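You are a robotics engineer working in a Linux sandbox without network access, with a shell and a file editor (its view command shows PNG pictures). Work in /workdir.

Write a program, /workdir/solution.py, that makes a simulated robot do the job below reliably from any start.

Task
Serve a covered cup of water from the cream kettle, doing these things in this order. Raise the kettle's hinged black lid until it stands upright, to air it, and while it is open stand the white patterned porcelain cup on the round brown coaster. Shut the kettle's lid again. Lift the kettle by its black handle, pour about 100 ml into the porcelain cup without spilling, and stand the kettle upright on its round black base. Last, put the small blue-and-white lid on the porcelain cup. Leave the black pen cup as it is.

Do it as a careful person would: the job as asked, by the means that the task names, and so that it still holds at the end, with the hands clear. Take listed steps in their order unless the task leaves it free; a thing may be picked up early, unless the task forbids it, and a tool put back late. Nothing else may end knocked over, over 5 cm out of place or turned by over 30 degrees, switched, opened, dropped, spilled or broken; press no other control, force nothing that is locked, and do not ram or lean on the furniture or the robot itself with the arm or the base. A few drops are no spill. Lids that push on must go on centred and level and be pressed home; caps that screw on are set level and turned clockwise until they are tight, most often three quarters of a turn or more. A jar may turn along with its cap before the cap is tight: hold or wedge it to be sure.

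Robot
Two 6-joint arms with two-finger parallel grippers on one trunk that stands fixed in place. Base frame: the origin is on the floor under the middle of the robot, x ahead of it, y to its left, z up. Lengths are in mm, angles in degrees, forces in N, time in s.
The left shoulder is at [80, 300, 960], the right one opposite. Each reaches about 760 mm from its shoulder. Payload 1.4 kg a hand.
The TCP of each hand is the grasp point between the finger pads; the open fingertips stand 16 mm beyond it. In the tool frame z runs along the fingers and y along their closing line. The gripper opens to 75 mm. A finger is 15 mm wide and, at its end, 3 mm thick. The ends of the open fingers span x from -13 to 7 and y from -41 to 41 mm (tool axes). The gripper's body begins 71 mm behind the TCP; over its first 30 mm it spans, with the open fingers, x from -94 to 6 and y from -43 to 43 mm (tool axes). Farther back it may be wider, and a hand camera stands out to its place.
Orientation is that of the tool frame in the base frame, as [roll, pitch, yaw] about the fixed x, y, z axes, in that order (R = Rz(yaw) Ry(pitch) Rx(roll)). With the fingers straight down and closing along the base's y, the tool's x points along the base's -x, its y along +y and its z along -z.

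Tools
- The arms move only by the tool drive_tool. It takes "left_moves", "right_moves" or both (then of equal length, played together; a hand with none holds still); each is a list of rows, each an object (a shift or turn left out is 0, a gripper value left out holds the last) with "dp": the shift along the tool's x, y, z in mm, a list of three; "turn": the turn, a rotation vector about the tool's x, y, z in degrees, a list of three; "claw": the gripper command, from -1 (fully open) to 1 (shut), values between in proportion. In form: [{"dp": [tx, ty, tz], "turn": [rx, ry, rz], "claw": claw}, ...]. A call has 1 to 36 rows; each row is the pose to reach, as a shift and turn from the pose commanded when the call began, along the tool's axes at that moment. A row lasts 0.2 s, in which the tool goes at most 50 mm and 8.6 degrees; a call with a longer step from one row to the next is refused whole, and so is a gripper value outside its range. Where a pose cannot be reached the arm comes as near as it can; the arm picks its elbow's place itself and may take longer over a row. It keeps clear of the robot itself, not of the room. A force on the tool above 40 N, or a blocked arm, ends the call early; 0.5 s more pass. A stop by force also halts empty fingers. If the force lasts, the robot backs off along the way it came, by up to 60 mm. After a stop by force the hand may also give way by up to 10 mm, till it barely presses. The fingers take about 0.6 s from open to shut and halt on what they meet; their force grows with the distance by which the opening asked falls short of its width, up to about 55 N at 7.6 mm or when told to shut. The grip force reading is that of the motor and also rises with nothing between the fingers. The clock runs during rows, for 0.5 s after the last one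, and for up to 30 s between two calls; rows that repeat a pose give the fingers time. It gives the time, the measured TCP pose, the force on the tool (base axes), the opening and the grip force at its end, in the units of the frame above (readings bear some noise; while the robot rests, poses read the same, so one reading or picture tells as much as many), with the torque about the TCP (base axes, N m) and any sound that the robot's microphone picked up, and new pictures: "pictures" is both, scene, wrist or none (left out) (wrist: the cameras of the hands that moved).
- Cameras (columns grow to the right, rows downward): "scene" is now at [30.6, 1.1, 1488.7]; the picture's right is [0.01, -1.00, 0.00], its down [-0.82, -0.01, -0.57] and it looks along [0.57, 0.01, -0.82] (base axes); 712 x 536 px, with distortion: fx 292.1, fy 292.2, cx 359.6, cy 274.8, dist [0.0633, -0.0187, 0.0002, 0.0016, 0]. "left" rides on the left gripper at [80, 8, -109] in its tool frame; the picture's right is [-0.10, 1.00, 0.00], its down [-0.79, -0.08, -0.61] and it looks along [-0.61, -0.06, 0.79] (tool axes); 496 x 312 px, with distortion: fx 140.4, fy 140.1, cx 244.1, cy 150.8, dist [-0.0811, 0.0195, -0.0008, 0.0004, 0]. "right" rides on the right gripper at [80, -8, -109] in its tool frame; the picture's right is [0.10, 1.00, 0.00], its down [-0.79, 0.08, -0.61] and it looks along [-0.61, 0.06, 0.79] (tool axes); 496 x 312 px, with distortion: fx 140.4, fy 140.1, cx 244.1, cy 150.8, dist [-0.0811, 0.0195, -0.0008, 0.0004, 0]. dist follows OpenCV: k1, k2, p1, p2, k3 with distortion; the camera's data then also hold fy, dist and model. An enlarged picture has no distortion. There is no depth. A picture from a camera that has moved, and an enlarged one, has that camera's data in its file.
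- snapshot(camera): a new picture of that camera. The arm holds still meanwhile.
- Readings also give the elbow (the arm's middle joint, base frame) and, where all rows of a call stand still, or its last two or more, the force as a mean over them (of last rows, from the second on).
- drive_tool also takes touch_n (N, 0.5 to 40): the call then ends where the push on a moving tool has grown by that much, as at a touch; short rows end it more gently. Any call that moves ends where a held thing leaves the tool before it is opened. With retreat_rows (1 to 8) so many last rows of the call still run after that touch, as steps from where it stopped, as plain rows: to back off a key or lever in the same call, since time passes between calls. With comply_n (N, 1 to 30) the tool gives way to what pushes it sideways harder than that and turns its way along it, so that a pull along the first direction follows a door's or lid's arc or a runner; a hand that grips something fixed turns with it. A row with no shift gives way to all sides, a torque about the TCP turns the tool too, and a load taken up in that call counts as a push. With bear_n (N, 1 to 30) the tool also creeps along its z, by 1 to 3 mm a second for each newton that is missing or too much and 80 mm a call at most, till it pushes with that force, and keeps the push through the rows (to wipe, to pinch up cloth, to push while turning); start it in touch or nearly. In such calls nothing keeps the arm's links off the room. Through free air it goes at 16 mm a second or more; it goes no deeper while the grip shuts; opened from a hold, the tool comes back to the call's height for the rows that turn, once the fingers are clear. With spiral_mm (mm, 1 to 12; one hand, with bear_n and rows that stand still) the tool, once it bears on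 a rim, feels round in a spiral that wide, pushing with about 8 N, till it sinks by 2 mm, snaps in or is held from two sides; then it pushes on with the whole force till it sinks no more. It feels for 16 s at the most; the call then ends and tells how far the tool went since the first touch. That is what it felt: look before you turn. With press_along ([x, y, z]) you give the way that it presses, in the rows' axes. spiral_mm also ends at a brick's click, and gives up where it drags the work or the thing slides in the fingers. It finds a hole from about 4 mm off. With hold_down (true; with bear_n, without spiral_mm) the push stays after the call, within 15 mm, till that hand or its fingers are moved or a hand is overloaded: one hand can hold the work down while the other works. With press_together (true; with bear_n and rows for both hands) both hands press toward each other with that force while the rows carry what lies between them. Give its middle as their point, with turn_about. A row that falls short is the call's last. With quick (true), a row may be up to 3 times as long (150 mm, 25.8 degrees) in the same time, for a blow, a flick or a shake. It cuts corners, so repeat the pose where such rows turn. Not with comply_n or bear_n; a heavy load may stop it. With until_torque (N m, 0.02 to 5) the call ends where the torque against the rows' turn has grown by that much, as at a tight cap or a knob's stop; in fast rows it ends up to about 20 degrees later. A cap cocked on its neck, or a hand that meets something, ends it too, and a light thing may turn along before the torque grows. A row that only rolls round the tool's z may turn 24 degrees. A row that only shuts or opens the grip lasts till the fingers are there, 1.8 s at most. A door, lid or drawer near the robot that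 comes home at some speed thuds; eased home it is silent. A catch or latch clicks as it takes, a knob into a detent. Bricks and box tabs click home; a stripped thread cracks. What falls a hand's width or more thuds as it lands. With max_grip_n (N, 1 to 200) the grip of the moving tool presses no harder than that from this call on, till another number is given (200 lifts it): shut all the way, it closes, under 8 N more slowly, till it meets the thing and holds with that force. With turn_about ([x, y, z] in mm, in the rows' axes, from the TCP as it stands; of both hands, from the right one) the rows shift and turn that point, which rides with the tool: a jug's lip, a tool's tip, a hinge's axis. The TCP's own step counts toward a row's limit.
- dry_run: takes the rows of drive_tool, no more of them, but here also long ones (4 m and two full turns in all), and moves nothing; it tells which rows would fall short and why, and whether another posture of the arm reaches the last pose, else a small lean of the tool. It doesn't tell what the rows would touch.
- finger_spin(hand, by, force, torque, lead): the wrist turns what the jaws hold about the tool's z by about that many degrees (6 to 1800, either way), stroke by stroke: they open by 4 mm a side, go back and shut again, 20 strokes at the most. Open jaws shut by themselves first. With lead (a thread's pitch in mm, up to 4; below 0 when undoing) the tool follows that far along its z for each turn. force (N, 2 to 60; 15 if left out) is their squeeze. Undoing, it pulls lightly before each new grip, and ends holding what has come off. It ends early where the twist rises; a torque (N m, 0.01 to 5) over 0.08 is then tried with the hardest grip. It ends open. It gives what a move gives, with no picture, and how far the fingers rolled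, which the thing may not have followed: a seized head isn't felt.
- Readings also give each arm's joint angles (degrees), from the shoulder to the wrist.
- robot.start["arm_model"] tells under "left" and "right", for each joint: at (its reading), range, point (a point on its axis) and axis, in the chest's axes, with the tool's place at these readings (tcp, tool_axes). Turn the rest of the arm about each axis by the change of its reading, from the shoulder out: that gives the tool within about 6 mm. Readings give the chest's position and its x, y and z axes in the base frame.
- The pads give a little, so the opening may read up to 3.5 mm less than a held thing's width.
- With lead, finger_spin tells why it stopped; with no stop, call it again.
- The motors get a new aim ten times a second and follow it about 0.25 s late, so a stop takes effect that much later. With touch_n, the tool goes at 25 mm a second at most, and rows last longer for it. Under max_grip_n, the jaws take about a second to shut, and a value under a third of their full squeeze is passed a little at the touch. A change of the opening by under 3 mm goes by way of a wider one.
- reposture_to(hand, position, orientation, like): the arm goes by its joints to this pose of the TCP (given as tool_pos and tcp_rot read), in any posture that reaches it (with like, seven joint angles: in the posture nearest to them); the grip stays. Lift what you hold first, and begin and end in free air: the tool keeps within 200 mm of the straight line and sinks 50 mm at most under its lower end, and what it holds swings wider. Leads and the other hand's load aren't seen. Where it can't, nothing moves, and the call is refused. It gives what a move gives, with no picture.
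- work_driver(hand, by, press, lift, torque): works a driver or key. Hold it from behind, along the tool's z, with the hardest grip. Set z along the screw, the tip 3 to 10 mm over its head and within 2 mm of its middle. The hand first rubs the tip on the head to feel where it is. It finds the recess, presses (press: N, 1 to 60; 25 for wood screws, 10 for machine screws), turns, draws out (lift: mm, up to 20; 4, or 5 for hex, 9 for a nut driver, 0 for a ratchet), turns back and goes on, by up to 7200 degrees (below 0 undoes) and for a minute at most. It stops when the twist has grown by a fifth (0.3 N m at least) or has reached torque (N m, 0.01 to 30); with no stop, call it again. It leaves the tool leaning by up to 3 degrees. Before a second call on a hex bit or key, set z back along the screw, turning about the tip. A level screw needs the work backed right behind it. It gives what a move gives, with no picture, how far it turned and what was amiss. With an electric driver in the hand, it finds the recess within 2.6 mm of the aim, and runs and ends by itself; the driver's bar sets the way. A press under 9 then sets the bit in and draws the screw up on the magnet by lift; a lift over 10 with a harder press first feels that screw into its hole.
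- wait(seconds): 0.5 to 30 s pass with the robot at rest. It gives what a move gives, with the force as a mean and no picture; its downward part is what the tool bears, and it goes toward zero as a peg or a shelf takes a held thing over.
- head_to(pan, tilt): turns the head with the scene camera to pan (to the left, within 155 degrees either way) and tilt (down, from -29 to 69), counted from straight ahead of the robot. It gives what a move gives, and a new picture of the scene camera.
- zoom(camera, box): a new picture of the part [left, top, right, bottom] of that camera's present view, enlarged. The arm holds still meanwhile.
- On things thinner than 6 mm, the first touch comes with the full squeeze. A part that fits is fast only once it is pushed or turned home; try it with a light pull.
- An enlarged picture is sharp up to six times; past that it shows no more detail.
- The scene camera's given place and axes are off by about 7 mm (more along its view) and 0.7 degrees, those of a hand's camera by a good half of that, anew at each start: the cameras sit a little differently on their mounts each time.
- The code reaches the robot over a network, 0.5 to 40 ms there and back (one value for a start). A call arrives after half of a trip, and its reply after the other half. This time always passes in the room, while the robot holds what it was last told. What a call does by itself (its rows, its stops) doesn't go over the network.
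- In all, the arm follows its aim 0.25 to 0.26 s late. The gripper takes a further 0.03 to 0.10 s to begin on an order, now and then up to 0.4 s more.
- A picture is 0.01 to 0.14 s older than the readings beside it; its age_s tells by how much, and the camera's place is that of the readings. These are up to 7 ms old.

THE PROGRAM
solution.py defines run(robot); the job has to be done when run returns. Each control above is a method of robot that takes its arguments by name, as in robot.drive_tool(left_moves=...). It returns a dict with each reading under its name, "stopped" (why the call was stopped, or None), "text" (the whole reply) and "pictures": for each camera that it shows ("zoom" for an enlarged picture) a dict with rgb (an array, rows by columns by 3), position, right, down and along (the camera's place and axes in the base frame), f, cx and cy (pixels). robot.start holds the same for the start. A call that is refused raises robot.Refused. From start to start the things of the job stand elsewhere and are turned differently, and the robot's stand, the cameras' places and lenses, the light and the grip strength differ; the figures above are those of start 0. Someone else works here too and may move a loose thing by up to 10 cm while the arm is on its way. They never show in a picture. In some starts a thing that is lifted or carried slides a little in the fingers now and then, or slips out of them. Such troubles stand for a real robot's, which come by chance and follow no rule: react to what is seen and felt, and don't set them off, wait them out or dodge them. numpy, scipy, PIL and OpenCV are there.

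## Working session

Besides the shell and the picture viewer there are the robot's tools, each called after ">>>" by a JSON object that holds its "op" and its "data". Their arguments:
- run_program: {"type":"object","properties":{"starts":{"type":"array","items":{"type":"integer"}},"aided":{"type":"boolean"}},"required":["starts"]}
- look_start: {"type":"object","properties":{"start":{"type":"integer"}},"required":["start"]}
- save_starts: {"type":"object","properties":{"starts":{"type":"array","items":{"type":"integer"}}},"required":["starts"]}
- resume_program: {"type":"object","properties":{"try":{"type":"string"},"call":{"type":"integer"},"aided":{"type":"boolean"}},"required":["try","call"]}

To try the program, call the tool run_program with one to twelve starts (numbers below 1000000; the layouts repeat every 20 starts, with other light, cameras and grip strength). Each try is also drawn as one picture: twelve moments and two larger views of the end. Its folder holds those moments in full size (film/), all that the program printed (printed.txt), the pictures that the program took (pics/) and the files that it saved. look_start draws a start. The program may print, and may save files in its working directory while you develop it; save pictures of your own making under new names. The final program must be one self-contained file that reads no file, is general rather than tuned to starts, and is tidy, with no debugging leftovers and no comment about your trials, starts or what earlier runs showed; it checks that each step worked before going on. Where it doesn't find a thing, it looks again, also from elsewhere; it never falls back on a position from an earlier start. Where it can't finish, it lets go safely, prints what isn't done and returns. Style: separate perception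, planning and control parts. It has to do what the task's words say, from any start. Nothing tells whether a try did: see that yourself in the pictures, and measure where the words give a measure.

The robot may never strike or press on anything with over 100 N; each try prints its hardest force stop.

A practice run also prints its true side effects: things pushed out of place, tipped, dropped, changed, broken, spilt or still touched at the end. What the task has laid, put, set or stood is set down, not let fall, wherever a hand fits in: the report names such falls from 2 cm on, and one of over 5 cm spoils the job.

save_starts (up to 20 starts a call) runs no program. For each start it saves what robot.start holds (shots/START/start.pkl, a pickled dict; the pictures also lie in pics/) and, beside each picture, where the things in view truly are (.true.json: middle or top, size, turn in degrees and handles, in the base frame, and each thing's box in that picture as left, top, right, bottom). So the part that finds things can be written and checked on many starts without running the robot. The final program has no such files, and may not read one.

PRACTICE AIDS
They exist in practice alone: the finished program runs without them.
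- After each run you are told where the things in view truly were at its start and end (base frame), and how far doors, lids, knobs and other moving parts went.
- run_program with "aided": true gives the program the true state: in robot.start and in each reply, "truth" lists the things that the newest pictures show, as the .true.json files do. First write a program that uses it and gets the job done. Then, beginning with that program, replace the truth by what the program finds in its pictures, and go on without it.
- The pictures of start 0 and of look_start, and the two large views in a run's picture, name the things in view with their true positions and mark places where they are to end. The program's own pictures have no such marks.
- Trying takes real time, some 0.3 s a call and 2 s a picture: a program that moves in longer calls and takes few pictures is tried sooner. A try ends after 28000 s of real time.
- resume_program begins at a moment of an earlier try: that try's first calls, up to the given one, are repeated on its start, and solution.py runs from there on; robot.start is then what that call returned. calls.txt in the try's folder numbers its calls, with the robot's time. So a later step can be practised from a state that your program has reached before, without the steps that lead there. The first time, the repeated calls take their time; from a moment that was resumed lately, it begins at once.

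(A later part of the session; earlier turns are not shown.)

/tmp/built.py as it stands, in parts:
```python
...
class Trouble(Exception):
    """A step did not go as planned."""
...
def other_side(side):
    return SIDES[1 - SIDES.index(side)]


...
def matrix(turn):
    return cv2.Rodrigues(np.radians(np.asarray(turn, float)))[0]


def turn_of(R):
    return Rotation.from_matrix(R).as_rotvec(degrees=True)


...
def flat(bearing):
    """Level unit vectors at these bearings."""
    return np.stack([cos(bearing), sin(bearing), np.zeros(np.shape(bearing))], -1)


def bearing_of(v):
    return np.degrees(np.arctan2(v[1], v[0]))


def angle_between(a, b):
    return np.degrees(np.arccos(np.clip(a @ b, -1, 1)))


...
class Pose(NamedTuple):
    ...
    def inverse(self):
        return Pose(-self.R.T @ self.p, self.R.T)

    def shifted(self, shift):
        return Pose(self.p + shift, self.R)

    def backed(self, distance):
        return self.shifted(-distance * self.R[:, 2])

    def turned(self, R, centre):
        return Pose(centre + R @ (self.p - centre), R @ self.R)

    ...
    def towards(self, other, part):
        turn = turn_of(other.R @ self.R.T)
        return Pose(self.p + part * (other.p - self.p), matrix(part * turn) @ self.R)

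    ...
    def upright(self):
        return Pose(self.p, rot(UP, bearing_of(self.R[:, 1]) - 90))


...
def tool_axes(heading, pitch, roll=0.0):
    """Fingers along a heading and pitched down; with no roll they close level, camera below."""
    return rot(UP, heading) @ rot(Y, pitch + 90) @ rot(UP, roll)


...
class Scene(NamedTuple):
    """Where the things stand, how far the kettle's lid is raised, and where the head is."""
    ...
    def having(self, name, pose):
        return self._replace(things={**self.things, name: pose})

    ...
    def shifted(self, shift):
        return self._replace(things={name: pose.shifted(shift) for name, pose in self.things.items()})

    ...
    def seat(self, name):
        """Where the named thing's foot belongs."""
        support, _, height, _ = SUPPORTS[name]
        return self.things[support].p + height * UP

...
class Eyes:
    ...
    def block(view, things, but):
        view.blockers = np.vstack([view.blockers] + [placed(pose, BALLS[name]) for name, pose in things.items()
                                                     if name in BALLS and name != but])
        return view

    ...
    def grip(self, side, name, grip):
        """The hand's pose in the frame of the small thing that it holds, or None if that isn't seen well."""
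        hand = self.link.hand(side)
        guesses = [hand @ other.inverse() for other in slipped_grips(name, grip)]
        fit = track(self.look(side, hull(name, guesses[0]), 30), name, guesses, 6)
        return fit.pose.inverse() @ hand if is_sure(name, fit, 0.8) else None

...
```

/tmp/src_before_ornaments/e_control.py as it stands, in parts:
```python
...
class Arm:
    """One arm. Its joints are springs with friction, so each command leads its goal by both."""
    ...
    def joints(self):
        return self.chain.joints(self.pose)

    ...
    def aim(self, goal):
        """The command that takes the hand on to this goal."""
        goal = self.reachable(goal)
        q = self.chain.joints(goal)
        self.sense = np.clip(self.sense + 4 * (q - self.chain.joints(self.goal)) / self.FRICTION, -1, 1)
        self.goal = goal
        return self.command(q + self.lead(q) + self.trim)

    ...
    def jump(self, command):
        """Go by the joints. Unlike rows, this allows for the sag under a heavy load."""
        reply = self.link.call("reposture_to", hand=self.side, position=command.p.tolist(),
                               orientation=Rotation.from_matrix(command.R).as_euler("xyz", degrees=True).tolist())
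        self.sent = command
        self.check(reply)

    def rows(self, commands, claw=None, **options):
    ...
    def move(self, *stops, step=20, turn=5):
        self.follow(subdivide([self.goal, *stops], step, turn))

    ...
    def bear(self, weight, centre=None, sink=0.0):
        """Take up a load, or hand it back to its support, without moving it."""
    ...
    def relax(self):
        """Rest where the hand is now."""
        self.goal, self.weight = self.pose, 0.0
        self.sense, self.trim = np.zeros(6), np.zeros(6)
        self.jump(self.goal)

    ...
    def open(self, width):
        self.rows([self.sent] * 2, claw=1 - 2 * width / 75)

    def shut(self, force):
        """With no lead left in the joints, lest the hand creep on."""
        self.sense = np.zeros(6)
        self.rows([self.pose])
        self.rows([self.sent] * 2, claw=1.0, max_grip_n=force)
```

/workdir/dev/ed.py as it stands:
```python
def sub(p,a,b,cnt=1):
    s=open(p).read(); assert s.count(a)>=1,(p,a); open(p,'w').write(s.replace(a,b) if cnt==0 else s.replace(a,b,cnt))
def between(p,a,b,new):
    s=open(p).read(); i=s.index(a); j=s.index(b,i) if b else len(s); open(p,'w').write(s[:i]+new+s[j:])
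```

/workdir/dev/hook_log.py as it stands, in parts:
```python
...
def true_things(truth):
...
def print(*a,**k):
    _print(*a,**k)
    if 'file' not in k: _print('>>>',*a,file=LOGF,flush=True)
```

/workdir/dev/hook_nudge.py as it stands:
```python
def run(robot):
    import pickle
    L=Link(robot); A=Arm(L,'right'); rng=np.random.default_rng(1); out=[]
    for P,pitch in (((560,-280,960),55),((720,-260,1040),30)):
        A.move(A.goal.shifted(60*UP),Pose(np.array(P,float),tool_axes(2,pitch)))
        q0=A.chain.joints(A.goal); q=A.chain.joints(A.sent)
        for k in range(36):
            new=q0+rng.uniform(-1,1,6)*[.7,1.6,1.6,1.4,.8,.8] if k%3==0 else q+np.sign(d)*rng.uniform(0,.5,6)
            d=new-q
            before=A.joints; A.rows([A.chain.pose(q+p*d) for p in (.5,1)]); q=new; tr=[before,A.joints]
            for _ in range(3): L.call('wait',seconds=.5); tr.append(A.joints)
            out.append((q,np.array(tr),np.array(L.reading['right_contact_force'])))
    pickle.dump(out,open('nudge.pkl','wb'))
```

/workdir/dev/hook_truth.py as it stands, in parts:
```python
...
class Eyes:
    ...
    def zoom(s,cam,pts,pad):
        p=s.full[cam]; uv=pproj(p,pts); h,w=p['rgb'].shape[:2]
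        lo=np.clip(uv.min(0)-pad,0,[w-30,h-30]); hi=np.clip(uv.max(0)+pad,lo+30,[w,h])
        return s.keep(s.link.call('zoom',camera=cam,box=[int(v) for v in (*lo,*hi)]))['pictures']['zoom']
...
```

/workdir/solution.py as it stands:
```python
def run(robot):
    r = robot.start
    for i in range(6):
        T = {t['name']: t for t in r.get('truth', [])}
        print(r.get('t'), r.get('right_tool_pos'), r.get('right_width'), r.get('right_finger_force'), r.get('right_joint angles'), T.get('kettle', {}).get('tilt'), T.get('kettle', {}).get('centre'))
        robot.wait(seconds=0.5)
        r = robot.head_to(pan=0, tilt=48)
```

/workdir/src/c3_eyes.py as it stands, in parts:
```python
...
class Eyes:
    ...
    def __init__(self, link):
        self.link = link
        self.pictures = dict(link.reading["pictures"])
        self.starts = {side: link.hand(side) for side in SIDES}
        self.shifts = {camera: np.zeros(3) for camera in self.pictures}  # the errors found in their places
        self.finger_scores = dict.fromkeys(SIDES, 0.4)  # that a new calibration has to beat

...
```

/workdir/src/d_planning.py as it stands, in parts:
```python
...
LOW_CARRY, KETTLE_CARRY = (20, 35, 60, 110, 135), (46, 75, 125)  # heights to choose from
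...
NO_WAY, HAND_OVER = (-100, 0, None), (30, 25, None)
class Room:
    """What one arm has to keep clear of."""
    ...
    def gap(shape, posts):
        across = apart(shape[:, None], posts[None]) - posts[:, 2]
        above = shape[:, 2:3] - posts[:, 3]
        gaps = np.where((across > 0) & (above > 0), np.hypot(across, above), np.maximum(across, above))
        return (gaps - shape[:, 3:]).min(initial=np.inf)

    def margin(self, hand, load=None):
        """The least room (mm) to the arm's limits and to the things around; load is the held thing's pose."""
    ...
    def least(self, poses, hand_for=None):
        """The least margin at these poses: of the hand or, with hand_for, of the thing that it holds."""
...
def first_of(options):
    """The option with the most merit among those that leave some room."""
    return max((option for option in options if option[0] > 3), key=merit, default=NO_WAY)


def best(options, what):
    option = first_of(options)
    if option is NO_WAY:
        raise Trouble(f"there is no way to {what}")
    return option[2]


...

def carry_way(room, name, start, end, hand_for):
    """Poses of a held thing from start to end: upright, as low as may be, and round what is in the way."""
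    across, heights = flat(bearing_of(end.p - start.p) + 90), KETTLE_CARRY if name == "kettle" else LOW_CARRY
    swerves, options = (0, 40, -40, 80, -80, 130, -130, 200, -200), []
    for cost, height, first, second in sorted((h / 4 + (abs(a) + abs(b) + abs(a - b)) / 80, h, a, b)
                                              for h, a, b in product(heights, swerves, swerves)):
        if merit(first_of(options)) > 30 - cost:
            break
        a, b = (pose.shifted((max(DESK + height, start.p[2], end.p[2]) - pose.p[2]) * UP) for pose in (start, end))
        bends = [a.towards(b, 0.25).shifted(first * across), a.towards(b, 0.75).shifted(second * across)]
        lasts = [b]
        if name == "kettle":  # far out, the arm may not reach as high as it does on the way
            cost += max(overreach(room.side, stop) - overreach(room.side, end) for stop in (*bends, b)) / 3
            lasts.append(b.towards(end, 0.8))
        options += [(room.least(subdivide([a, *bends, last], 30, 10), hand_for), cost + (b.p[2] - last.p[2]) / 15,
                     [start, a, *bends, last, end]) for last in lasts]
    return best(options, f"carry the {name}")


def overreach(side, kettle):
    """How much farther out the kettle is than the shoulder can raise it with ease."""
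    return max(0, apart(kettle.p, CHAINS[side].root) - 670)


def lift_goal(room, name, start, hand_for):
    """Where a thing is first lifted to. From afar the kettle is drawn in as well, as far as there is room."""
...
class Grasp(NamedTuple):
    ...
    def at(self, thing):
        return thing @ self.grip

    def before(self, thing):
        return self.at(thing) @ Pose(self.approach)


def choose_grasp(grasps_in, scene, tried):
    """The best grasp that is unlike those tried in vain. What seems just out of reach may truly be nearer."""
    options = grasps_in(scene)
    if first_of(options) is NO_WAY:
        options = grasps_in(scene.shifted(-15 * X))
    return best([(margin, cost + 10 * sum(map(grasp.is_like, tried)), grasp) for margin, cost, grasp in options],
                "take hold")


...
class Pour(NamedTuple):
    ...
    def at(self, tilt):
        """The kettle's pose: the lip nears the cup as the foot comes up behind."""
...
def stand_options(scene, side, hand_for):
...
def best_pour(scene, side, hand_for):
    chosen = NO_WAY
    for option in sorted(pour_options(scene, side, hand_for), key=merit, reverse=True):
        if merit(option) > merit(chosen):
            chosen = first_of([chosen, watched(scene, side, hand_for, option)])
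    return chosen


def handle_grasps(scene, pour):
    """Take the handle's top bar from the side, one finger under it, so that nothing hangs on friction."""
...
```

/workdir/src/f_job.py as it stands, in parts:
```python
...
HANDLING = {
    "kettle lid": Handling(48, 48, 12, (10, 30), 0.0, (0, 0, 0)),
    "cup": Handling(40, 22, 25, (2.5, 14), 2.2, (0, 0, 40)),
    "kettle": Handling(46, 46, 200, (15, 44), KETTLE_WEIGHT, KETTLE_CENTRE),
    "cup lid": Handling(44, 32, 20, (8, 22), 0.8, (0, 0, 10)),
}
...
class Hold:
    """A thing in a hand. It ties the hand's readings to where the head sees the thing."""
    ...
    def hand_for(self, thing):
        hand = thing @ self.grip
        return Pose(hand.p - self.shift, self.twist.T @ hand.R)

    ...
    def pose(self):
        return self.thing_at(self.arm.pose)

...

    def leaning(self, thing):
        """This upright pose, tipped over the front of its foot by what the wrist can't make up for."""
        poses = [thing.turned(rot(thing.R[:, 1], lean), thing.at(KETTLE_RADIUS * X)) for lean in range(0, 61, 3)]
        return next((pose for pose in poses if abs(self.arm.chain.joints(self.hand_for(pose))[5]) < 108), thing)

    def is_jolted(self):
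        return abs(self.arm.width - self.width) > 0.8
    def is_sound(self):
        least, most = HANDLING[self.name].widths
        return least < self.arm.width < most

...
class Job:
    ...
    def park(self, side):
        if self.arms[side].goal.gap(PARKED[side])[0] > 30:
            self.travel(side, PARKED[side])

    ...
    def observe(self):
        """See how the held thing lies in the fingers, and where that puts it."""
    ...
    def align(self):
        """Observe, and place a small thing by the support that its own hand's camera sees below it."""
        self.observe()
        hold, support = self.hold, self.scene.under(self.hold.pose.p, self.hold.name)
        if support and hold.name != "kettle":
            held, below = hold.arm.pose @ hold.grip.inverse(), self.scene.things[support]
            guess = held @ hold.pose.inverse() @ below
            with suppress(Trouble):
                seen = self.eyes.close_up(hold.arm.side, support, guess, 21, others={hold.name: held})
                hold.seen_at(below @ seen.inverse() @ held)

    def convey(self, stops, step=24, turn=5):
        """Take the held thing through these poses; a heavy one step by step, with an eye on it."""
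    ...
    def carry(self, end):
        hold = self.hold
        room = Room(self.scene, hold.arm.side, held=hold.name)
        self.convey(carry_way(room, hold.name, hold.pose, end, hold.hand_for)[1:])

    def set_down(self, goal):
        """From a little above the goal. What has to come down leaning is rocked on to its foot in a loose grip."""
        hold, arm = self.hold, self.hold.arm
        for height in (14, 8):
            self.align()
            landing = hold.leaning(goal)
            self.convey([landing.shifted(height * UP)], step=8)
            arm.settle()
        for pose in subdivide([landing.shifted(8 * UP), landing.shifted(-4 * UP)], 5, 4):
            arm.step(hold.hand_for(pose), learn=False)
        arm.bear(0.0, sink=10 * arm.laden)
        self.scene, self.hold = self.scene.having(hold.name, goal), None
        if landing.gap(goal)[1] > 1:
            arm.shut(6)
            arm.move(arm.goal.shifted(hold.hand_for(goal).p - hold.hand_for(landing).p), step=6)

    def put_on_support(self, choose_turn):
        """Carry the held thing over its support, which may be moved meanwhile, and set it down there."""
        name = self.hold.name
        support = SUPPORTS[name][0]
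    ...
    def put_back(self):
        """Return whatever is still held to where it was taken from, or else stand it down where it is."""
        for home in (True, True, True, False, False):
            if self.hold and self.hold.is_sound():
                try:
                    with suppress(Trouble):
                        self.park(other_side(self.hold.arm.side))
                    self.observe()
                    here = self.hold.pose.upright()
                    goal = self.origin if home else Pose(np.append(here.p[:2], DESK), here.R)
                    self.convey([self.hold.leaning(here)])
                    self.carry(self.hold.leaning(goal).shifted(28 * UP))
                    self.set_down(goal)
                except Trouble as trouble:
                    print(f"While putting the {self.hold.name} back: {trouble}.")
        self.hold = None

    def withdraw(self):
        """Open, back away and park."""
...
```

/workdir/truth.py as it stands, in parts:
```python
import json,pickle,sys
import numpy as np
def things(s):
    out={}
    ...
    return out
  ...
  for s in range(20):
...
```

```bash
cd /workdir; cat dev/ed.py; cat > /tmp/e1.py <<'EOF'
exec(open('/workdir/dev/ed.py').read())
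import re
def rep(path, a, b):
    s=open(path).read(); assert s.count(a)==1,(path,a,s.count(a)); open(path,'w').write(s.replace(a,b))
P,C,J='src/d_planning.py','src/e_control.py','src/f_job.py'
rep(P,'''def carry_way(room, name, start, end, hand_for):
    """Poses of a held thing from start to end: upright, as low as may be, and round what is in the way."""
    across, heights = flat(bearing_of(end.p - start.p) + 90), KETTLE_CARRY if name == "kettle" else LOW_CARRY
''','''def carry_way(room, name, start, end, hand_for, heights=None):
    """Poses of a held thing from start to end: as low as may be, and round what is in the way."""
    across = flat(bearing_of(end.p - start.p) + 90)
    heights = heights or (KETTLE_CARRY if name == "kettle" else LOW_CARRY)
''')
rep(P,'''def overreach(side, kettle):''','''def landing_for(chain, thing, hand_for):
    """This upright pose, tipped over the front of its foot by as much of a slip as the wrist can't make up for."""
    poses = (thing.turned(rot(thing.R[:, 1], lean), thing.at(KETTLE_RADIUS * X)) for lean in range(0, 61, 3))
    return next((pose for pose in poses if abs(chain.joints(hand_for(pose))[5]) < 108), thing)


def way_back(room, name, start, origin, hand_for):
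    """The place nearest to its origin where a held thing can be stood down again, and the way there."""
    offsets = product((0, -30, -60), range(-90, 91, 30), range(-30, 31, 15)) if name == "kettle" else [(0, 0, 0)]
    for x, y, turn in sorted(offsets, key=norm):
        goal = Pose(origin.p + (x, y, 0), rot(UP, turn) @ origin.R)
        landing = landing_for(room.chain, goal, hand_for)
        rocked, above = Pose(hand_for(goal).p, hand_for(landing).R), landing.shifted(LOW_CARRY[0] * UP)
        if name != "kettle" or min(room.least([landing, above], hand_for), room.margin(rocked, goal)) > 3:
            with suppress(Trouble):
                return goal, carry_way(room, name, start, above, hand_for, LOW_CARRY)
    raise Trouble(f"there is no way back for the {name}")


def overreach(side, kettle):''')
rep(J,'''    def leaning(self, thing):
        """This upright pose, tipped over the front of its foot by what the wrist can't make up for."""
        poses = [thing.turned(rot(thing.R[:, 1], lean), thing.at(KETTLE_RADIUS * X)) for lean in range(0, 61, 3)]
        return next((pose for pose in poses if abs(self.arm.chain.joints(self.hand_for(pose))[5]) < 108), thing)

''','')
rep(J,'''            landing = hold.leaning(goal)
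''','''            landing = landing_for(arm.chain, goal, hold.hand_for)
''')
rep(J,'''        arm.bear(0.0, sink=10 * arm.laden)
        self.scene, self.hold = self.scene.having(hold.name, goal), None
        if landing.gap(goal)[1] > 1:
            arm.shut(6)
            arm.move(arm.goal.shifted(hold.hand_for(goal).p - hold.hand_for(landing).p), step=6)
''','''        if landing.gap(goal)[1] > 1:
            arm.bear(arm.weight / 2, np.zeros(3))
            arm.loosen()
            arm.move(arm.goal.shifted(hold.hand_for(goal).p - hold.hand_for(landing).p), step=12)
        arm.bear(0.0, sink=10 * arm.laden)
        self.scene, self.hold = self.scene.having(hold.name, goal), None
''')
rep(J,'''        """Return whatever is still held to where it was taken from, or else stand it down where it is."""
        for home in (True, True, True, False, False):
            if self.hold and self.hold.is_sound():
                try:
                    with suppress(Trouble):
                        self.park(other_side(self.hold.arm.side))
                    self.observe()
                    here = self.hold.pose.upright()
                    goal = self.origin if home else Pose(np.append(here.p[:2], DESK), here.R)
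                    self.convey([self.hold.leaning(here)])
                    self.carry(self.hold.leaning(goal).shifted(28 * UP))
                    self.set_down(goal)
                except Trouble as trouble:
                    print(f"While putting the {self.hold.name} back: {trouble}.")
        self.hold = None
''','''        """Return whatever is still held to where it was taken from, or else stand it down where it is."""
        for home in (True, True, True, True, False, False):
            if (hold := self.hold) and hold.is_sound():
                try:
                    with suppress(Trouble):
                        self.park(other_side(hold.arm.side))
                    self.observe()
                    goal = Pose(np.append(hold.pose.p[:2], DESK), hold.pose.upright().R)
                    if home:
                        room = Room(self.scene, hold.arm.side, held=hold.name)
                        goal, way = way_back(room, hold.name, hold.pose, self.origin, hold.hand_for)
                        self.convey(way[1:])
                    self.set_down(goal)
                except Trouble as trouble:
                    print(f"While putting the {hold.name} back: {trouble}.")
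        self.hold = None
''')
rep(J,'''            with suppress(Trouble):
                arm.relax()
            arm.open(max(arm.width, HANDLING[grasp.target].release))
            with suppress(Trouble):
''','''            for _ in range(3):
                with suppress(Trouble):
                    arm.relax()
                    arm.open(max(arm.width, HANDLING[grasp.target].release))
                    break
            with suppress(Trouble):
''')
rep(C,'''    def shut(self, force):''','''    def loosen(self):
        """Let a held thing swivel in the fingers. With a stop on torque, the sag does not count as a block."""
        self.rows([self.sent] * 3, claw=1.0, max_grip_n=10, until_torque=5)

    def shut(self, force):''')
EOF
python /tmp/e1.py
cat > dev/hook_resume.py <<'EOF'

# dev: picks up at a moment at which the right hand holds a slipped kettle
def run(robot):
    r = dict(robot.head_to(pan=0, tilt=48)); pics = dict(r['pictures']); T = true_things(r['truth'])
    for side in SIDES: pics.update(robot.snapshot(camera=side)['pictures'])
    r['pictures'] = pics
    class R:
        start = r; Refused = robot.Refused
        def __getattr__(s, n): return getattr(robot, n)
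    job = Job(R()); TRUTH.update(T)
    things = {n: T[n] for n in ('cup', 'cup lid', 'coaster', 'base') if n in T}
    things['pen cup'] = Pose(np.array([615., -435, 780])); job.origin = Pose(np.array([710., 70, 780]), rot(UP, 90))
    things['kettle'] = job.origin
    job.scene = Scene(things, 0.0, np.array(pics['scene']['position'], float)); job.aired = True
    arm = job.arms['right']; grip = Pose(TOP_BAR, tool_axes(-88, 0, 90)).backed(2 / 3 - 1.5)
    job.grasp = Grasp('right', grip, -85 * UP, 'kettle')
    job.hold = Hold(arm, 'kettle', grip); job.hold.width = 24
    arm.weight, arm.centre = KETTLE_WEIGHT, grip.inverse().at(KETTLE_CENTRE)
    arm.jump(arm.aim(arm.goal))
    job.hold.shift = np.array([0, 0, -10.])
    with suppress(Trouble): job.observe()
    say('grip', job.hold.grip.p, turn_of(job.hold.grip.R @ grip.R.T), 'shift', job.hold.shift)
    _wb = way_back
    def wb(*a):
        t = _time.process_time(); g, w = _wb(*a); say('way back', g.p, bearing_of(g.R[:, 0]), [(p.p.round().tolist(), round(angle_between(p.R[:, 2], UP))) for p in w], _time.process_time() - t); return g, w
    globals()['way_back'] = wb
    _j = Arm.jump
    def j(s, c):
        _j(s, c)
        if s.weight < 11:
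            k = true_things(robot.zoom(camera='scene', box=[250, 150, 450, 330])['truth']).get('kettle')
            if k: say('      kettle', k.p, 'tilt', turn_of(k.upright().R.T @ k.R))
    Arm.jump = j
    job.put_back(); job.withdraw()
    robot.head_to(pan=0, tilt=48)
EOF
./build.sh log resume; python -c "import solution"; grep -n "^def run" solution.py
```

```text
def sub(p,a,b,cnt=1):
    s=open(p).read(); assert s.count(a)>=1,(p,a); open(p,'w').write(s.replace(a,b) if cnt==0 else s.replace(a,b,cnt))
def between(p,a,b,new):
    s=open(p).read(); i=s.index(a); j=s.index(b,i) if b else len(s); open(p,'w').write(s[:i]+new+s[j:])
1851:def run(robot):
1945:def run(robot):
```

>>> {"op": "resume_program", "data": {"try": "054_start311", "call": 174, "aided": true}}

```text
start 311: the program ran to its end; ended at 231 s after 82 calls; force stops 0; side effects: none; picture: runs/056_start311/film.png
truly, at the start (base frame, mm): kettle lid middle [711.0, 67.0, 979.0], turned to -0.0 degrees (shut 0.0, open 82.0); porcelain cup middle [676.0, -264.0, 823.0], turned -173.0 degrees; coaster middle [539.0, -68.0, 784.0], turned 97.0 degrees; kettle middle [710.0, 39.0, 878.0], turned -90.0 degrees; kettle base top [800.0, -110.0, 797.0], turned 90.0 degrees; cup lid middle [550.0, -194.0, 796.0], turned 86.0 degrees; pen cup middle [615.0, -435.0, 836.0], turned -90.0 degrees; receipt pad middle [548.0, 513.0, 798.0], turned -98.0 degrees; envelope middle [550.0, 511.0, 794.0], turned -105.0 degrees; envelope middle [551.0, 509.0, 790.0], turned -110.0 degrees; notebook middle [615.0, -485.0, 783.0], turned -90.0 degrees; kettle switch middle [613.0, 15.0, 802.0], turned to -0.0 degrees (shut 0.0, open 14.0); paper stack middle [684.0, 515.0, 784.0],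 turned -93.0 degrees; tissue roll middle [705.0, 562.0, 839.0], turned -90.0 degrees; brass windmill middle [735.0, -550.0, 921.0], turned -125.0 degrees; windmill rotor middle [722.0, -541.0, 1011.0], turned to 0.0 degrees (shut 0.0, open 360.0)
truly, at the end (base frame, mm): kettle lid middle [705.0, 76.0, 979.0], turned to -0.0 degrees (shut 0.0, open 82.0); porcelain cup middle [543.0, -65.0, 830.0], turned -150.0 degrees; coaster middle [539.0, -68.0, 784.0], turned 97.0 degrees; kettle middle [719.0, 52.0, 878.0], turned -59.0 degrees; kettle base top [800.0, -110.0, 797.0], turned 90.0 degrees; cup lid middle [550.0, -194.0, 796.0], turned 86.0 degrees; receipt pad middle [548.0, 513.0, 798.0], turned -98.0 degrees; envelope middle [550.0, 511.0, 794.0], turned -105.0 degrees; envelope middle [551.0, 509.0, 790.0], turned -110.0 degrees; pen cup middle [615.0, -435.0, 836.0], turned -90.0 degrees
truly, parts that move: kettle lid turns from 0 (shut) to 82 (open) degrees: -0 at the start, -0 to -0 on the way, -0 at the end; kettle switch turns from 0 (shut) to 14 (open) degrees: -0 at the start, -0 to -0 on the way, 0 at the end; windmill rotor turns from 0 (shut) to 360 (open) degrees: 0 at the start, 0 to 0 on the way, 0 at the end; wide desk drawer slides from 0 (shut) to 320 (open) mm: 0 at the start, 0 to 0 on the way, 0 at the end
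```

```bash
cd /workdir; sed 's/ q \[.*lead \[.*\] W/ W/' runs/056_start311/log.txt | cut -c1-260
```

```text
    #1 179.2 repo r [ 728.3   11.2 1053.3] F [-15.3  -9.  -12.9] w 27.1 52.2   W 11.5 goalerr [ 1.  -2.8 11.1]
d001 180.2 follow kettle 0.73/0.54 err [12.1 -6.4 -2. ] [-0.5  0.1 -0.1] moved [ -17.9 -138.7  -49.3] [-7.3 54.9 18. ] tilt 34.7  1.6s 
grip [-101.1   -0.2  160.8] [  7.3 -54.9 -18. ] shift [  0.  -0. -10.]
d002 182.8 follow kettle 0.74/0.54 err [10.8 -6.2  0.2] [-0.3 -0.3 -0. ] moved [-1.6  0.   2.1] [-0.3 -0.1 -0. ] tilt 34.6  0.1s 
way back [710.  70. 780.] 119.99999999999999 [([731.0, 4.0, 857.0], 35), ([731.0, 4.0, 857.0], 35), ([724.0, 24.0, 857.0], 36), ([709.0, 65.0, 857.0], 38), ([701.0, 85.0, 857.0], 39), ([701.0, 85.0, 849.0], 39)] 0.7247680129999998
    #6 184.4 repo r [ 727.9    9.8 1065.8] F [ -1.7  -1.4 -13.6] w 27.1 52.3   W 11.5 goalerr [ 0.2 -1.9 11.5]
    #7 185.2 repo r [ 724.2   21.5 1066.1] F [ 14.2   9.3 -12. ] w 27.1 52.2   W 11.5 goalerr [ 0.6 -2.  11.9]
    #8 185.9 repo r [ 718.3   36.3 1063.6] F [  4.2   3.5 -12.1] w 27.1 52.0   W 11.5 goalerr [-1.1  1.1  9.5]
    #9 186.7 repo r [ 713.2   49.7 1061.9] F [ 14.4   8.1 -12.6] w 27.1 52.6   W 11.5 goalerr [-0.5 -1.2  7.9]
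d003 187.7 follow kettle 0.78/0.62 err [ 9.6 -6.   0.7] [-0.2 -0.4  0.3] moved [-1.7 -0.4  0.3] [0.  0.4 0.3] tilt 34.2  0.1s 
    #12 188.6 repo r [ 707.4   66.  1059.9] F [  8.1   6.  -11.7] w 27.1 51.5   W 11.5 goalerr [-1.2 -0.   6.3]
    #13 189.4 repo r [ 703.8   80.6 1047.3] F [-20.9 -13.7 -11.8] w 27.1 51.8   W 11.5 goalerr [ 0.4 -0.5 -6. ]
    #14 190.1 repo r [ 699.5   92.6 1043. ] F [-13.6  -9.2 -11.6] w 27.1 52.1   W 11.5 goalerr [  0.7  -0.1 -10.1]
    #15 190.9 repo r [ 693.8  104.6 1042.9] F [-14.6  -9.9 -12.7] w 27.1 52.2   W 11.5 goalerr [ -0.3   0.4 -10. ]
d004 191.9 follow kettle 0.77/0.66 err [ 9.6 -6.1  0.4] [-0.3 -0.2  0.5] moved [-1.9 -2.8 -0.8] [0.2 0.3 0.1] tilt 38.4  0.1s 
    #18 192.8 repo r [ 696.   106.  1046.2] F [-15.2 -11.1 -12.7] w 27.1 52.2   W 11.5 goalerr [0.1 0.1 0.1]
d005 193.8 follow kettle 0.77/0.66 err [ 9.6 -6.5  0.4] [-0.3 -0.3  0.3] moved [-0.1  0.3 -0.5] [0.1 0.1 0. ] tilt 37.6  0.1s 
    #21 194.7 repo r [ 697.1  104.5 1043.2] F [ 5.9  4.3 -7.7] w 27.1 52.0   W 11.5 goalerr [ 1.2 -0.7  2.5]
    #22 195.5 repo r [ 694.9  105.5 1037. ] F [ 17.1  11.4 -12.4] w 27.1 51.9   W 11.5 goalerr [-1.   0.3 -3.7]
    #23 196.2 repo r [ 696.   106.  1035.1] F [-19.2 -13.9 -12.1] w 27.1 51.9   W 11.5 goalerr [ 0.1  0.8 -5.6]
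    #24 197.0 repo r [ 695.6  106.  1041.3] F [ -1.2  -2.5 -12.8] w 27.1 51.8   W 11.5 goalerr [-0.3  0.8  0.6]
d006 198.0 follow kettle 0.76/0.65 err [ 9.9 -6.1  0.3] [-0.3 -0.3  0.5] moved [-0.2  0.2 -0.9] [0.1 0.  0.1] tilt 39.6  0.1s 
    #27 198.9 repo r [ 695.2  105.  1039.4] F [ 8.2  4.8 -9.3] w 27.1 52.1   W 11.5 goalerr [-0.6  0.2  3.8]
    #28 199.6 repo r [ 696.3  105.  1030.7] F [-2.3 -2.4 -8.1] w 27.1 52.0   W 11.5 goalerr [ 0.5  0.2 -4.9]
    #29 200.3 repo r [ 695.3  105.2 1032.5] F [ 15.5  10.  -12.1] w 27.1 52.2   W 11.5 goalerr [-0.5  0.4 -3.1]
    #30 201.1 repo r [ 695.8  105.2 1034.8] F [ 6.7  4.  -8.2] w 27.1 52.0   W 11.5 goalerr [-0.   0.4  3.2]
    #31 201.8 repo r [ 696.9  105.3 1024.3] F [10.3  8.1 -9.8] w 27.1 51.9   W 11.5 goalerr [ 1.1  0.5 -3.3]
    #32 202.6 repo r [ 695.8  106.  1023. ] F [ 1.1  1.8 -7.6] w 27.1 52.3   W 11.5 goalerr [-0.   1.2 -0.6]
    #33 203.3 repo r [ 694.9  107.4 1021.9] F [ 4.2  3.1 -8.2] w 26.9 51.7   W 8.625 goalerr [-0.9  2.6 -1.7]
      kettle [692.7  93.6 827.5] tilt [-0.4 39.5 -0.1]
    #34 204.1 repo r [ 694.7  107.4 1020.1] F [ 5.6  4.1 -1.6] w 26.9 52.0   W 5.75 goalerr [-1.1  2.6 -3.5]
      kettle [692.6  94.  826.7] tilt [-0.5 39.2 -0.2]
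    #35 205.2 driv r [ 694.8  107.3 1020.2] F [ 1.9  1.6 -4.3] w 27.4 11.8  
    #36 205.9 repo r [ 697.6  101.4 1019.6] F [-3.  -0.5 -5.5] w 27.4 11.7   W 5.75 goalerr [-68.8 118.8  72.9]
      kettle [693.9  93.4 825.2] tilt [-0.6 37.8 -0.2]
    #37 206.7 repo r [ 701.    95.7 1017.7] F [ 1.5  2.3 -2.9] w 27.4 11.5   W 5.75 goalerr [-65.4 113.1  71. ]
      kettle [695.2  93.  823.8] tilt [-0.9 36.5 -0.3]
    #38 207.4 repo r [ 704.9   88.6 1015.2] F [-9.4 -3.  -2.5] w 27.6 14.1   W 5.75 goalerr [-61.5 106.   68.5]
      kettle [696.5  91.6 822. ] tilt [-1.1 34.5 -0.3]
    #39 208.7 repo r [ 710.8   79.3 1012.6] F [-0.9  1.6 -3.6] w 27.6 9.9   W 5.75 goalerr [-55.6  96.7  65.9]
      kettle [697.9  89.6 818.6] tilt [-1.  31.7 -0.3]
    #40 209.5 repo r [ 719.    64.7 1006.9] F [ 2.4  2.1 -3.1] w 27.8 10.3   W 5.75 goalerr [-47.4  82.1  60.2]
      kettle [699.1  87.4 813.1] tilt [-0.9 26.7 -0.2]
    #41 210.2 repo r [ 723.9   56.2 1002.3] F [-2.4 -0.6 -1.8] w 27.8 10.7   W 5.75 goalerr [-42.5  73.6  55.6]
      kettle [699.7  86.  810.2] tilt [-1.1 24.  -0.2]
    #42 211.0 repo r [730.6  45.1 996.4] F [-8.4 -2.8 -2.7] w 27.6 9.8   W 5.75 goalerr [-35.8  62.5  49.7]
      kettle [701.4  84.5 806.1] tilt [-1.3 20.5 -0.2]
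    #43 211.7 repo r [735.5  36.6 991.5] F [ 0.3  0.8 -5.5] w 27.6 9.4   W 5.75 goalerr [-30.9  54.   44.8]
      kettle [701.9  83.3 802.3] tilt [-1.3 17.7 -0.2]
    #44 212.5 repo r [739.4  28.8 986.1] F [-3.8 -0.6 -2.4] w 27.6 9.3   W 5.75 goalerr [-27.   46.2  39.4]
      kettle [702.2  82.3 799.3] tilt [-1.2 15.2 -0.2]
    #45 213.2 repo r [745.4  19.7 977.7] F [-6.5 -1.8 -3.3] w 27.8 10.6   W 5.75 goalerr [-21.   37.1  31. ]
      kettle [702.   81.5 795. ] tilt [-1.  11.7 -0.1]
    #46 214.0 repo r [750.   11.2 970.5] F [-2.2 -0.6 -3.2] w 28.1 11.5   W 5.75 goalerr [-16.4  28.6  23.8]
      kettle [702.1  80.5 791.3] tilt [-0.8  8.9 -0.1]
    #47 214.7 repo r [754.5   4.1 963.3] F [-4.7 -0.6 -2.7] w 28.1 11.4   W 5.75 goalerr [-11.9  21.5  16.6]
      kettle [702.2  79.9 788.1] tilt [-0.6  6.2 -0. ]
    #48 215.5 repo r [757.4   0.3 960.1] F [-2.7  0.7 -3.1] w 28.3 12.6   W 5.75 goalerr [-9.  17.7 13.4]
      kettle [703.1  80.5 786.6] tilt [-1.   4.9 -0. ]
    #49 216.2 repo r [760.3  -3.7 955.9] F [-0.9  2.2 -3.7] w 28.6 13.4   W 5.75 goalerr [-6.1 13.7  9.2]
      kettle [703.2  79.5 784.3] tilt [-0.8  3.5 -0. ]
    #50 216.9 repo r [760.6  -4.5 954.2] F [-18.   -4.6  -1.9] w 28.3 13.0   W 5.75 goalerr [-5.8 12.9  7.5]
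      kettle [703.7  79.7 784. ] tilt [-0.8  3.1 -0. ]
    #51 218.2 repo r [763.4  -9.5 948.3] F [-7.6 -1.1 -3.7] w 26.9 7.9   W 5.75 goalerr [-3.   7.9  1.6]
      kettle [703.2  79.1 780. ] tilt [-0.1  0.1 -0. ]
    #52 219.0 repo r [762.8  -9.8 946.6] F [-5.  -0.8 -1.2] w 26.9 7.5   W 2.875 goalerr [-3.6  7.6  4.9]
      kettle [703.2  79.1 780. ] tilt [-0.1  0.1 -0. ]
    #53 219.7 repo r [762.6  -9.5 944.4] F [-15.2  -4.2   3.2] w 26.9 7.7   W 0.0 goalerr [-3.8  7.9  7.7]
      kettle [703.3  79.1 780. ] tilt [-0.1  0.  -0. ]
    #54 220.5 repo r [761.9  -8.5 945.6] F [ 3.5  0.3 -0.5] w 26.9 7.8   W 0.0 goalerr [-0.7  1.   1.2]
      kettle [703.3  79.1 780. ] tilt [-0.1  0.  -0. ]
    #55 221.6 driv r [762.   -8.3 945.3] F [-3.5 -0.6  0.9] w 45.8 0.1  
    #56 223.8 driv r [680.1 -30.9 943.2] F [ 7.   2.6 -2.4] w 45.8 0.1  
    #57 229.7 driv r [ 239.8 -388.9 1031. ] F [ 1.6  1.  -0.8] w 45.8 0.1  
```

View /workdir/runs/056_start311/film.png

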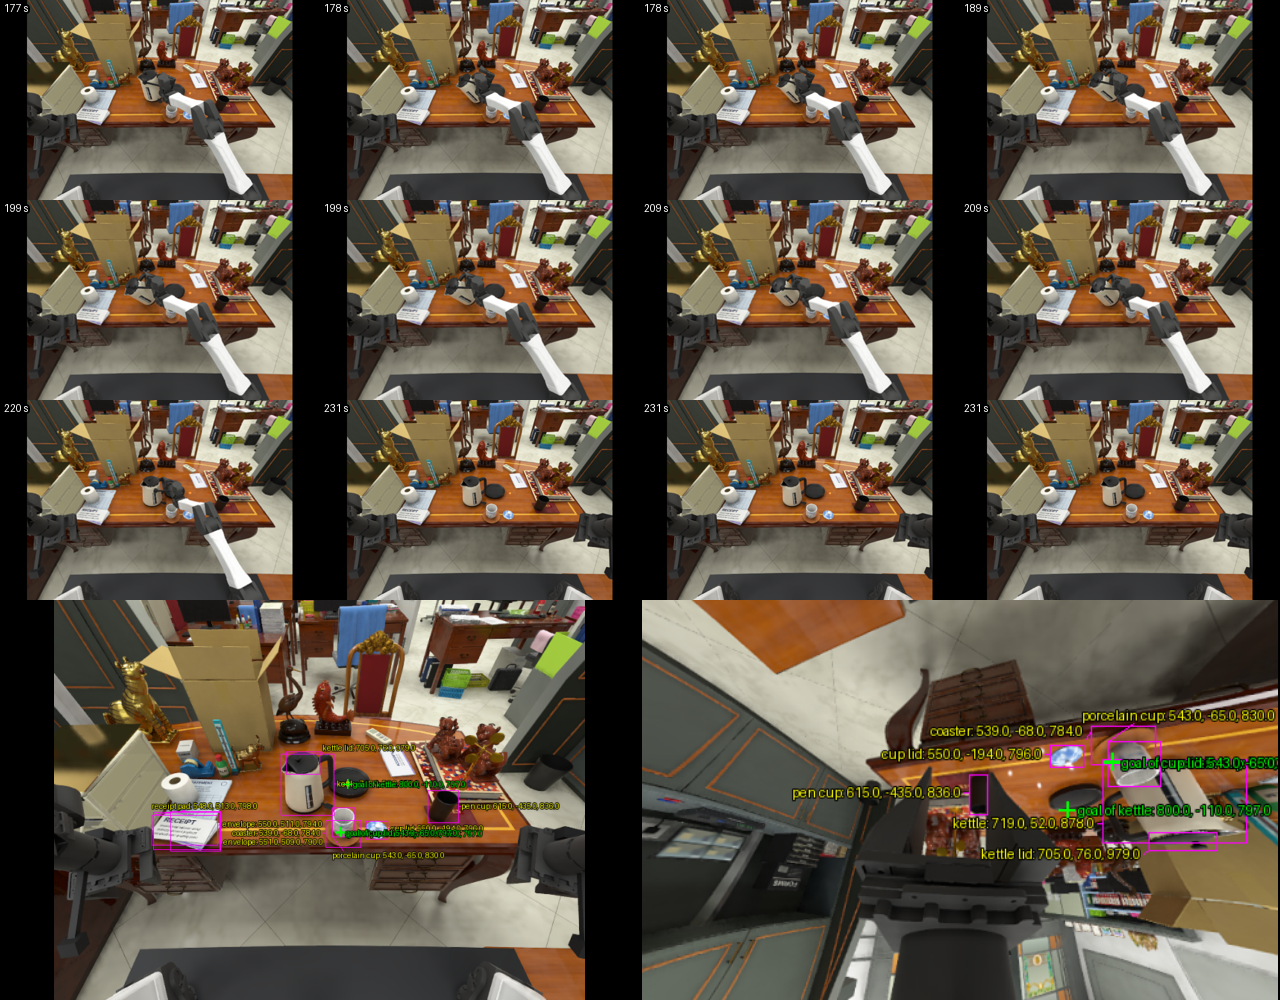

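```bash
cd /workdir; cat dev/plantest.py; sed -n 1,40p dev/mc.py
```

```text
import sys,time,pickle
sys.path.insert(0,'/workdir')
exec(open('/workdir/solution.py').read())
import os; os.chdir('/workdir')
from truth import things
for s in map(int,sys.argv[1:]):
    T=true_things(things(s).values()); T.setdefault('base',Pose(np.array([724,-219,780.]))); th={n:T[n] for n in ('kettle','cup','cup lid','coaster','base','pen cup') if n in T}; th['kettle']=th['kettle'].upright()
    sc=Scene(th,0,np.array([35,0,1495.])); t=time.time(); out=[]
    def d(g,thing):
        h=g.at(thing); return '%s h%.0f p%.0f'%(g.side[0],bearing_of(h.R[:,2]),np.degrees(np.arcsin(-h.R[2,2])))+' R%.0f'%CHAINS[g.side].room(h)
    try:
        g=best(knob_grasps(sc),"knob"); out.append('knob '+d(g,sc.things['kettle']))
        sc=sc._replace(lid_angle=82); g=best(cup_grasps(sc),"cup"); goal=Pose(sc.seat("cup"),g.turn); out.append('cup '+d(g,sc.things['cup'])+'>'+d(g,goal))
        w=carry_way(Room(sc,g.side,'coaster','cup'),'cup',sc.things['cup'].shifted(20*UP),goal.shifted(22*UP),g.at); out.append('z%.0f'%(w[2].p[2]-780))
        sc=sc.having('cup',goal); best(knob_grasps(sc),"knob"); sc=sc._replace(lid_angle=0)
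        g=best(handle_grasps(sc,True),"handle"); out.append('handle '+d(g,sc.things['kettle']))
        up=lift_goal(Room(sc,g.side,held='kettle'),'kettle',sc.things['kettle'],g.at); out.append('over %.0f>%.0f'%(overreach(g.side,sc.things['kettle']),overreach(g.side,up)))
        mm,_,PO=best_pour(sc,g.side,g.at); b,h=PO.bearing,PO.lookout; pouring=lambda a,b,t:PO.at(t); out.append("pm%.0f sw%d r%d"%(mm,PO.swing,PO.rise)); P=pouring(goal,b,84); v=view_into_cup(sc.eye,goal,pourer_balls(g.side,g.at(P),P)); out.append('b%d v%.1f'%(b,v))
        w=carry_way(Room(sc,g.side,None,'kettle'),'kettle',up,pouring(goal,b,0),g.at); out.append('z%.0f o%.0f m%.0f'%(w[2].p[2]-780,max(overreach(g.side,x) for x in w),Room(sc,g.side,None,'kettle').least(subdivide(w[1:-1],20,10),g.at)))
        if os.environ.get('V'): print('  ',[round(Room(sc,g.side,None,'kettle').margin(g.at(x),x)) for x in [w[0]]+subdivide(w[1:-1],30,10)+[w[-1]]])
        if h: out.append('watch %s'%(h.p-goal.p))
        if max(stand_options(sc,g.side,g.at),key=merit)[0]<=3: g=best(handle_grasps(sc,False),'handle2'); out.append('HANDOVER '+d(g,sc.things['kettle'])); pouring=lambda a,b,t:up
        st=best(stand_options(sc,g.side,g.at),'stand'); out.append('stand b%.0f over %.0f'%(bearing_of(st.R[:,0]),overreach(g.side,st)))
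        w=carry_way(Room(sc,g.side,'base','kettle'),'kettle',pouring(goal,b,0),st.shifted(28*UP),g.at); out.append('z%.0f m%.0f'%(w[2].p[2]-780,Room(sc,g.side,None,'kettle').least(subdivide(w[1:-1],20,10),g.at)))
        if os.environ.get('V'): print('  >',[round(Room(sc,g.side,None,'kettle').margin(g.at(x),x)) for x in [w[0]]+subdivide(w[1:-1],30,10)+[w[-1]]])
        sc=sc.having('kettle',st); g=best(cup_lid_grasps(sc),"lid"); goal=Pose(sc.seat("cup lid"),g.turn); out.append('lid '+d(g,sc.things['cup lid'])+'>'+d(g,goal))
        w=carry_way(Room(sc,g.side,'cup','cup lid'),'cup lid',sc.things['cup lid'].shifted(20*UP),goal.shifted(22*UP),g.at); out.append('z%.0f'%(w[2].p[2]-780))
    except Trouble as e: out.append('TROUBLE %s'%e)
    print(s,' | '.join(out),'%.0fs'%(time.time()-t),flush=True)
# usage: mc.py what n layouts...  : planning chain with a moved thing and hand errors
import sys,time
what,N=sys.argv[1].replace('_',' '),int(sys.argv[2]); S=list(map(int,sys.argv[3:])); sys.argv=['x']
exec(open('/workdir/dev/plantest.py').read())
RAD={'kettle':80,'cup':39,'cup lid':40,'coaster':64,'base':91,'pen cup':38}
def errs(rng,g):
    sh=rng.normal(0,8,3)+(0,0,-5); tw=matrix(rng.normal(0,2.2,3))
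    def f(thing): h=g.at(thing); return Pose(h.p-sh,tw.T@h.R)
    return f
for s in S:
  res=Counter(); notes=[]
  for k in range(N):
    rng=np.random.default_rng(1000*s+k)
    T=true_things(things(s).values()); T.setdefault('base',Pose(np.array([724,-219,780.]))); th={n:T[n] for n in RAD if n in T}; th['kettle']=th['kettle'].upright()
    mv=np.zeros(3)
    while what in th:
        mv=flat(rng.uniform(0,360))*rng.uniform(40,100); p=th[what].p+mv
        if all(apart(p,q.p)>RAD[what]+RAD[n]+15 for n,q in th.items() if n!=what) and (what=='kettle' or apart(p,th['kettle'].at([-122,0,0]))>RAD[what]+25): th[what]=th[what].shifted(mv); break
    sc=Scene(th,0,np.array([35,0,1495.])).shifted(rng.normal(0,6,3)*(1,1,0)); st='knob'
    try:
        best(knob_grasps(sc),"knob"); sc=sc._replace(lid_angle=82); st='cup'
        g=best(cup_grasps(sc),"grasp"); goal=Pose(sc.seat("cup"),g.turn); f=errs(rng,g)
        carry_way(Room(sc,g.side,held='cup'),'cup',Pose(sc.things['cup'].p+20*UP),goal.shifted(28*UP),f)
        sc=sc.having('cup',goal); st='knob2'; best(knob_grasps(sc),"knob"); sc=sc._replace(lid_angle=0); st='kettle'
        g=best(handle_grasps(sc,True),"grasp"); f=errs(rng,g); room=Room(sc,g.side,held='kettle')
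        up=lift_goal(room,'kettle',sc.things['kettle'],f); PO=best([best_pour(sc,g.side,f)],'pour')
        carry_way(room,'kettle',up,PO.at(0),f); st='stand'; frm=PO.at(0)
        if first_of(stand_options(sc,g.side,f)) is NO_WAY:
            res['handover']+=1; g=best(handle_grasps(sc,False),'grasp'); f=errs(rng,g); frm=up; room=Room(sc,g.side,held='kettle')
        K=best(stand_options(sc,g.side,f),'stand'); carry_way(room,'kettle',frm,K.shifted(28*UP),f)
        sc=sc.having('kettle',K); st='lid'; g=best(cup_lid_grasps(sc),"grasp"); f=errs(rng,g)
        carry_way(Room(sc,g.side,held='cup lid'),'cup lid',Pose(sc.things['cup lid'].p+20*UP),Pose(sc.seat("cup lid")+28*UP,g.turn),f)
        res['ok']+=1
    except Trouble as e: res[st+':'+str(e)[19:]]+=1; notes.append('%d:%s'%(k,np.round(mv[:2]).astype(int)))
  print(what,s,dict(res),*notes,flush=True)
```

```bash
cd /workdir; nproc; cat > /tmp/e2.py <<'EOF'
exec(open('/workdir/dev/ed.py').read())
P,C,J='src/d_planning.py','src/e_control.py','src/f_job.py'
between(P,'def way_back(','def overreach(','')
sub(P,'''def choose_grasp(grasps_in, scene, tried):''','''def way_back(scene, grasp, start, origin, hand_for):
    """The place nearest to its origin where a held thing can be stood down and taken anew, and the way there."""
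    name, room, places = grasp.target, Room(scene, grasp.side, held=grasp.target), [origin]
    if name == "kettle":
        places = (Pose(origin.p + (x, y, 0), rot(UP, turn) @ origin.R) for x, y, turn
                  in sorted(product((0, -30, -60), range(-90, 91, 30), range(-30, 31, 15)), key=norm))
        places = (place for place in places if overreach(grasp.side, place) < overreach(grasp.side, origin) + 10
                  and room.least([grasp.at(place), grasp.before(place)]) > 3)
    for place in places:
        landing = landing_for(room.chain, place, hand_for)
        rocked, above = Pose(hand_for(place).p, hand_for(landing).R), landing.shifted(LOW_CARRY[0] * UP)
        if name != "kettle" or min(room.least([landing, above], hand_for), room.margin(rocked, place)) > 3:
            with suppress(Trouble):
                return place, carry_way(room, name, start, above, hand_for, LOW_CARRY)
    raise Trouble(f"there is no way back for the {name}")


def choose_grasp(grasps_in, scene, tried):''')
sub(J,'''                        room = Room(self.scene, hold.arm.side, held=hold.name)
                        goal, way = way_back(room, hold.name, hold.pose, self.origin, hold.hand_for)
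''','''                        goal, way = way_back(self.scene, self.grasp, hold.pose, self.origin, hold.hand_for)
''')
EOF
python /tmp/e2.py; ./build.sh log
cat > dev/sliptest.py <<'EOF'
# usage: sliptest.py layouts... : way_back for synthetic slips
import sys,time
S=list(map(int,sys.argv[1:])); sys.argv=['x']
exec(open('/workdir/dev/plantest.py').read())
for s in S:
    rng=np.random.default_rng(s)
    T=true_things(things(s).values()); T.setdefault('base',Pose(np.array([724,-219,780.]))); th={n:T[n] for n in ('kettle','cup','cup lid','coaster','base','pen cup') if n in T}; th['kettle']=th['kettle'].upright()
    sc=Scene(th,0,np.array([35,0,1495.])); sc=sc.having('cup',Pose(sc.seat('cup')))
    g=best(handle_grasps(sc,True),'g'); O=th['kettle']; room=Room(sc,g.side,held='kettle')
    up=lift_goal(room,'kettle',O,g.at); PO=best([best_pour(sc,g.side,g.at)],'pour'); w=carry_way(room,'kettle',up,PO.at(0),g.at)
    ph={'lift':up,'mid':w[2].towards(w[3],0.5),'pour':PO.at(0)}
    st=first_of(stand_options(sc,g.side,g.at))
    if st is not NO_WAY: ph['base']=st[2].shifted(28*UP)
    out=[]
    for pn,K in ph.items():
        o=[]
        for d,(u,z) in ((9,(-98,178)),(25,(-104,174)),(40,(-108,168)),(55,(-110,162))):
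            grip=Pose(np.array([u,g.grip.p[1],z]),rot(Y,-d)@g.grip.R); H=g.at(K); k=H@grip.inverse()
            low=k.at(KETTLE_RADIUS*X)[2]-DESK
            if low<-30: o.append('-'); continue
            k=k.shifted(max(0,-low)*UP)
            sh=rng.normal(0,6,3)+(0,0,-8); tw=matrix(rng.normal(0,2,3))
            def f(t): h=t@grip; return Pose(h.p-sh,tw.T@h.R)
            t=time.time()
            try:
                pl,way=way_back(sc,g,k,O,f); r='%d,%d,%d/L%d'%(*np.round((pl.p-O.p)[:2]),round(turn_of(pl.R@O.R.T)[2]),round(angle_between(way[-1].R[:,2],UP)))
                if first_of(handle_grasps(sc.having('kettle',pl),True)) is NO_WAY: r+='NOGRASP'
            except Trouble: r='FAIL(m%.0f)'%room.margin(f(k),k)
            o.append(r)
        out.append(pn+' '+' '.join(o))
    print(s,g.side[0],' | '.join(out),flush=True)
EOF
cd /tmp; time (for s in $(seq 0 19); do echo $s; done | OMP_NUM_THREADS=1 xargs -P 4 -I{} timeout 500 python /workdir/dev/sliptest.py {} 2>&1 | sort -n)
```

```text
2
Still running in the background as job /tmp/bash_jobs.1000/d96810cc9c47 (pid 12373).
```

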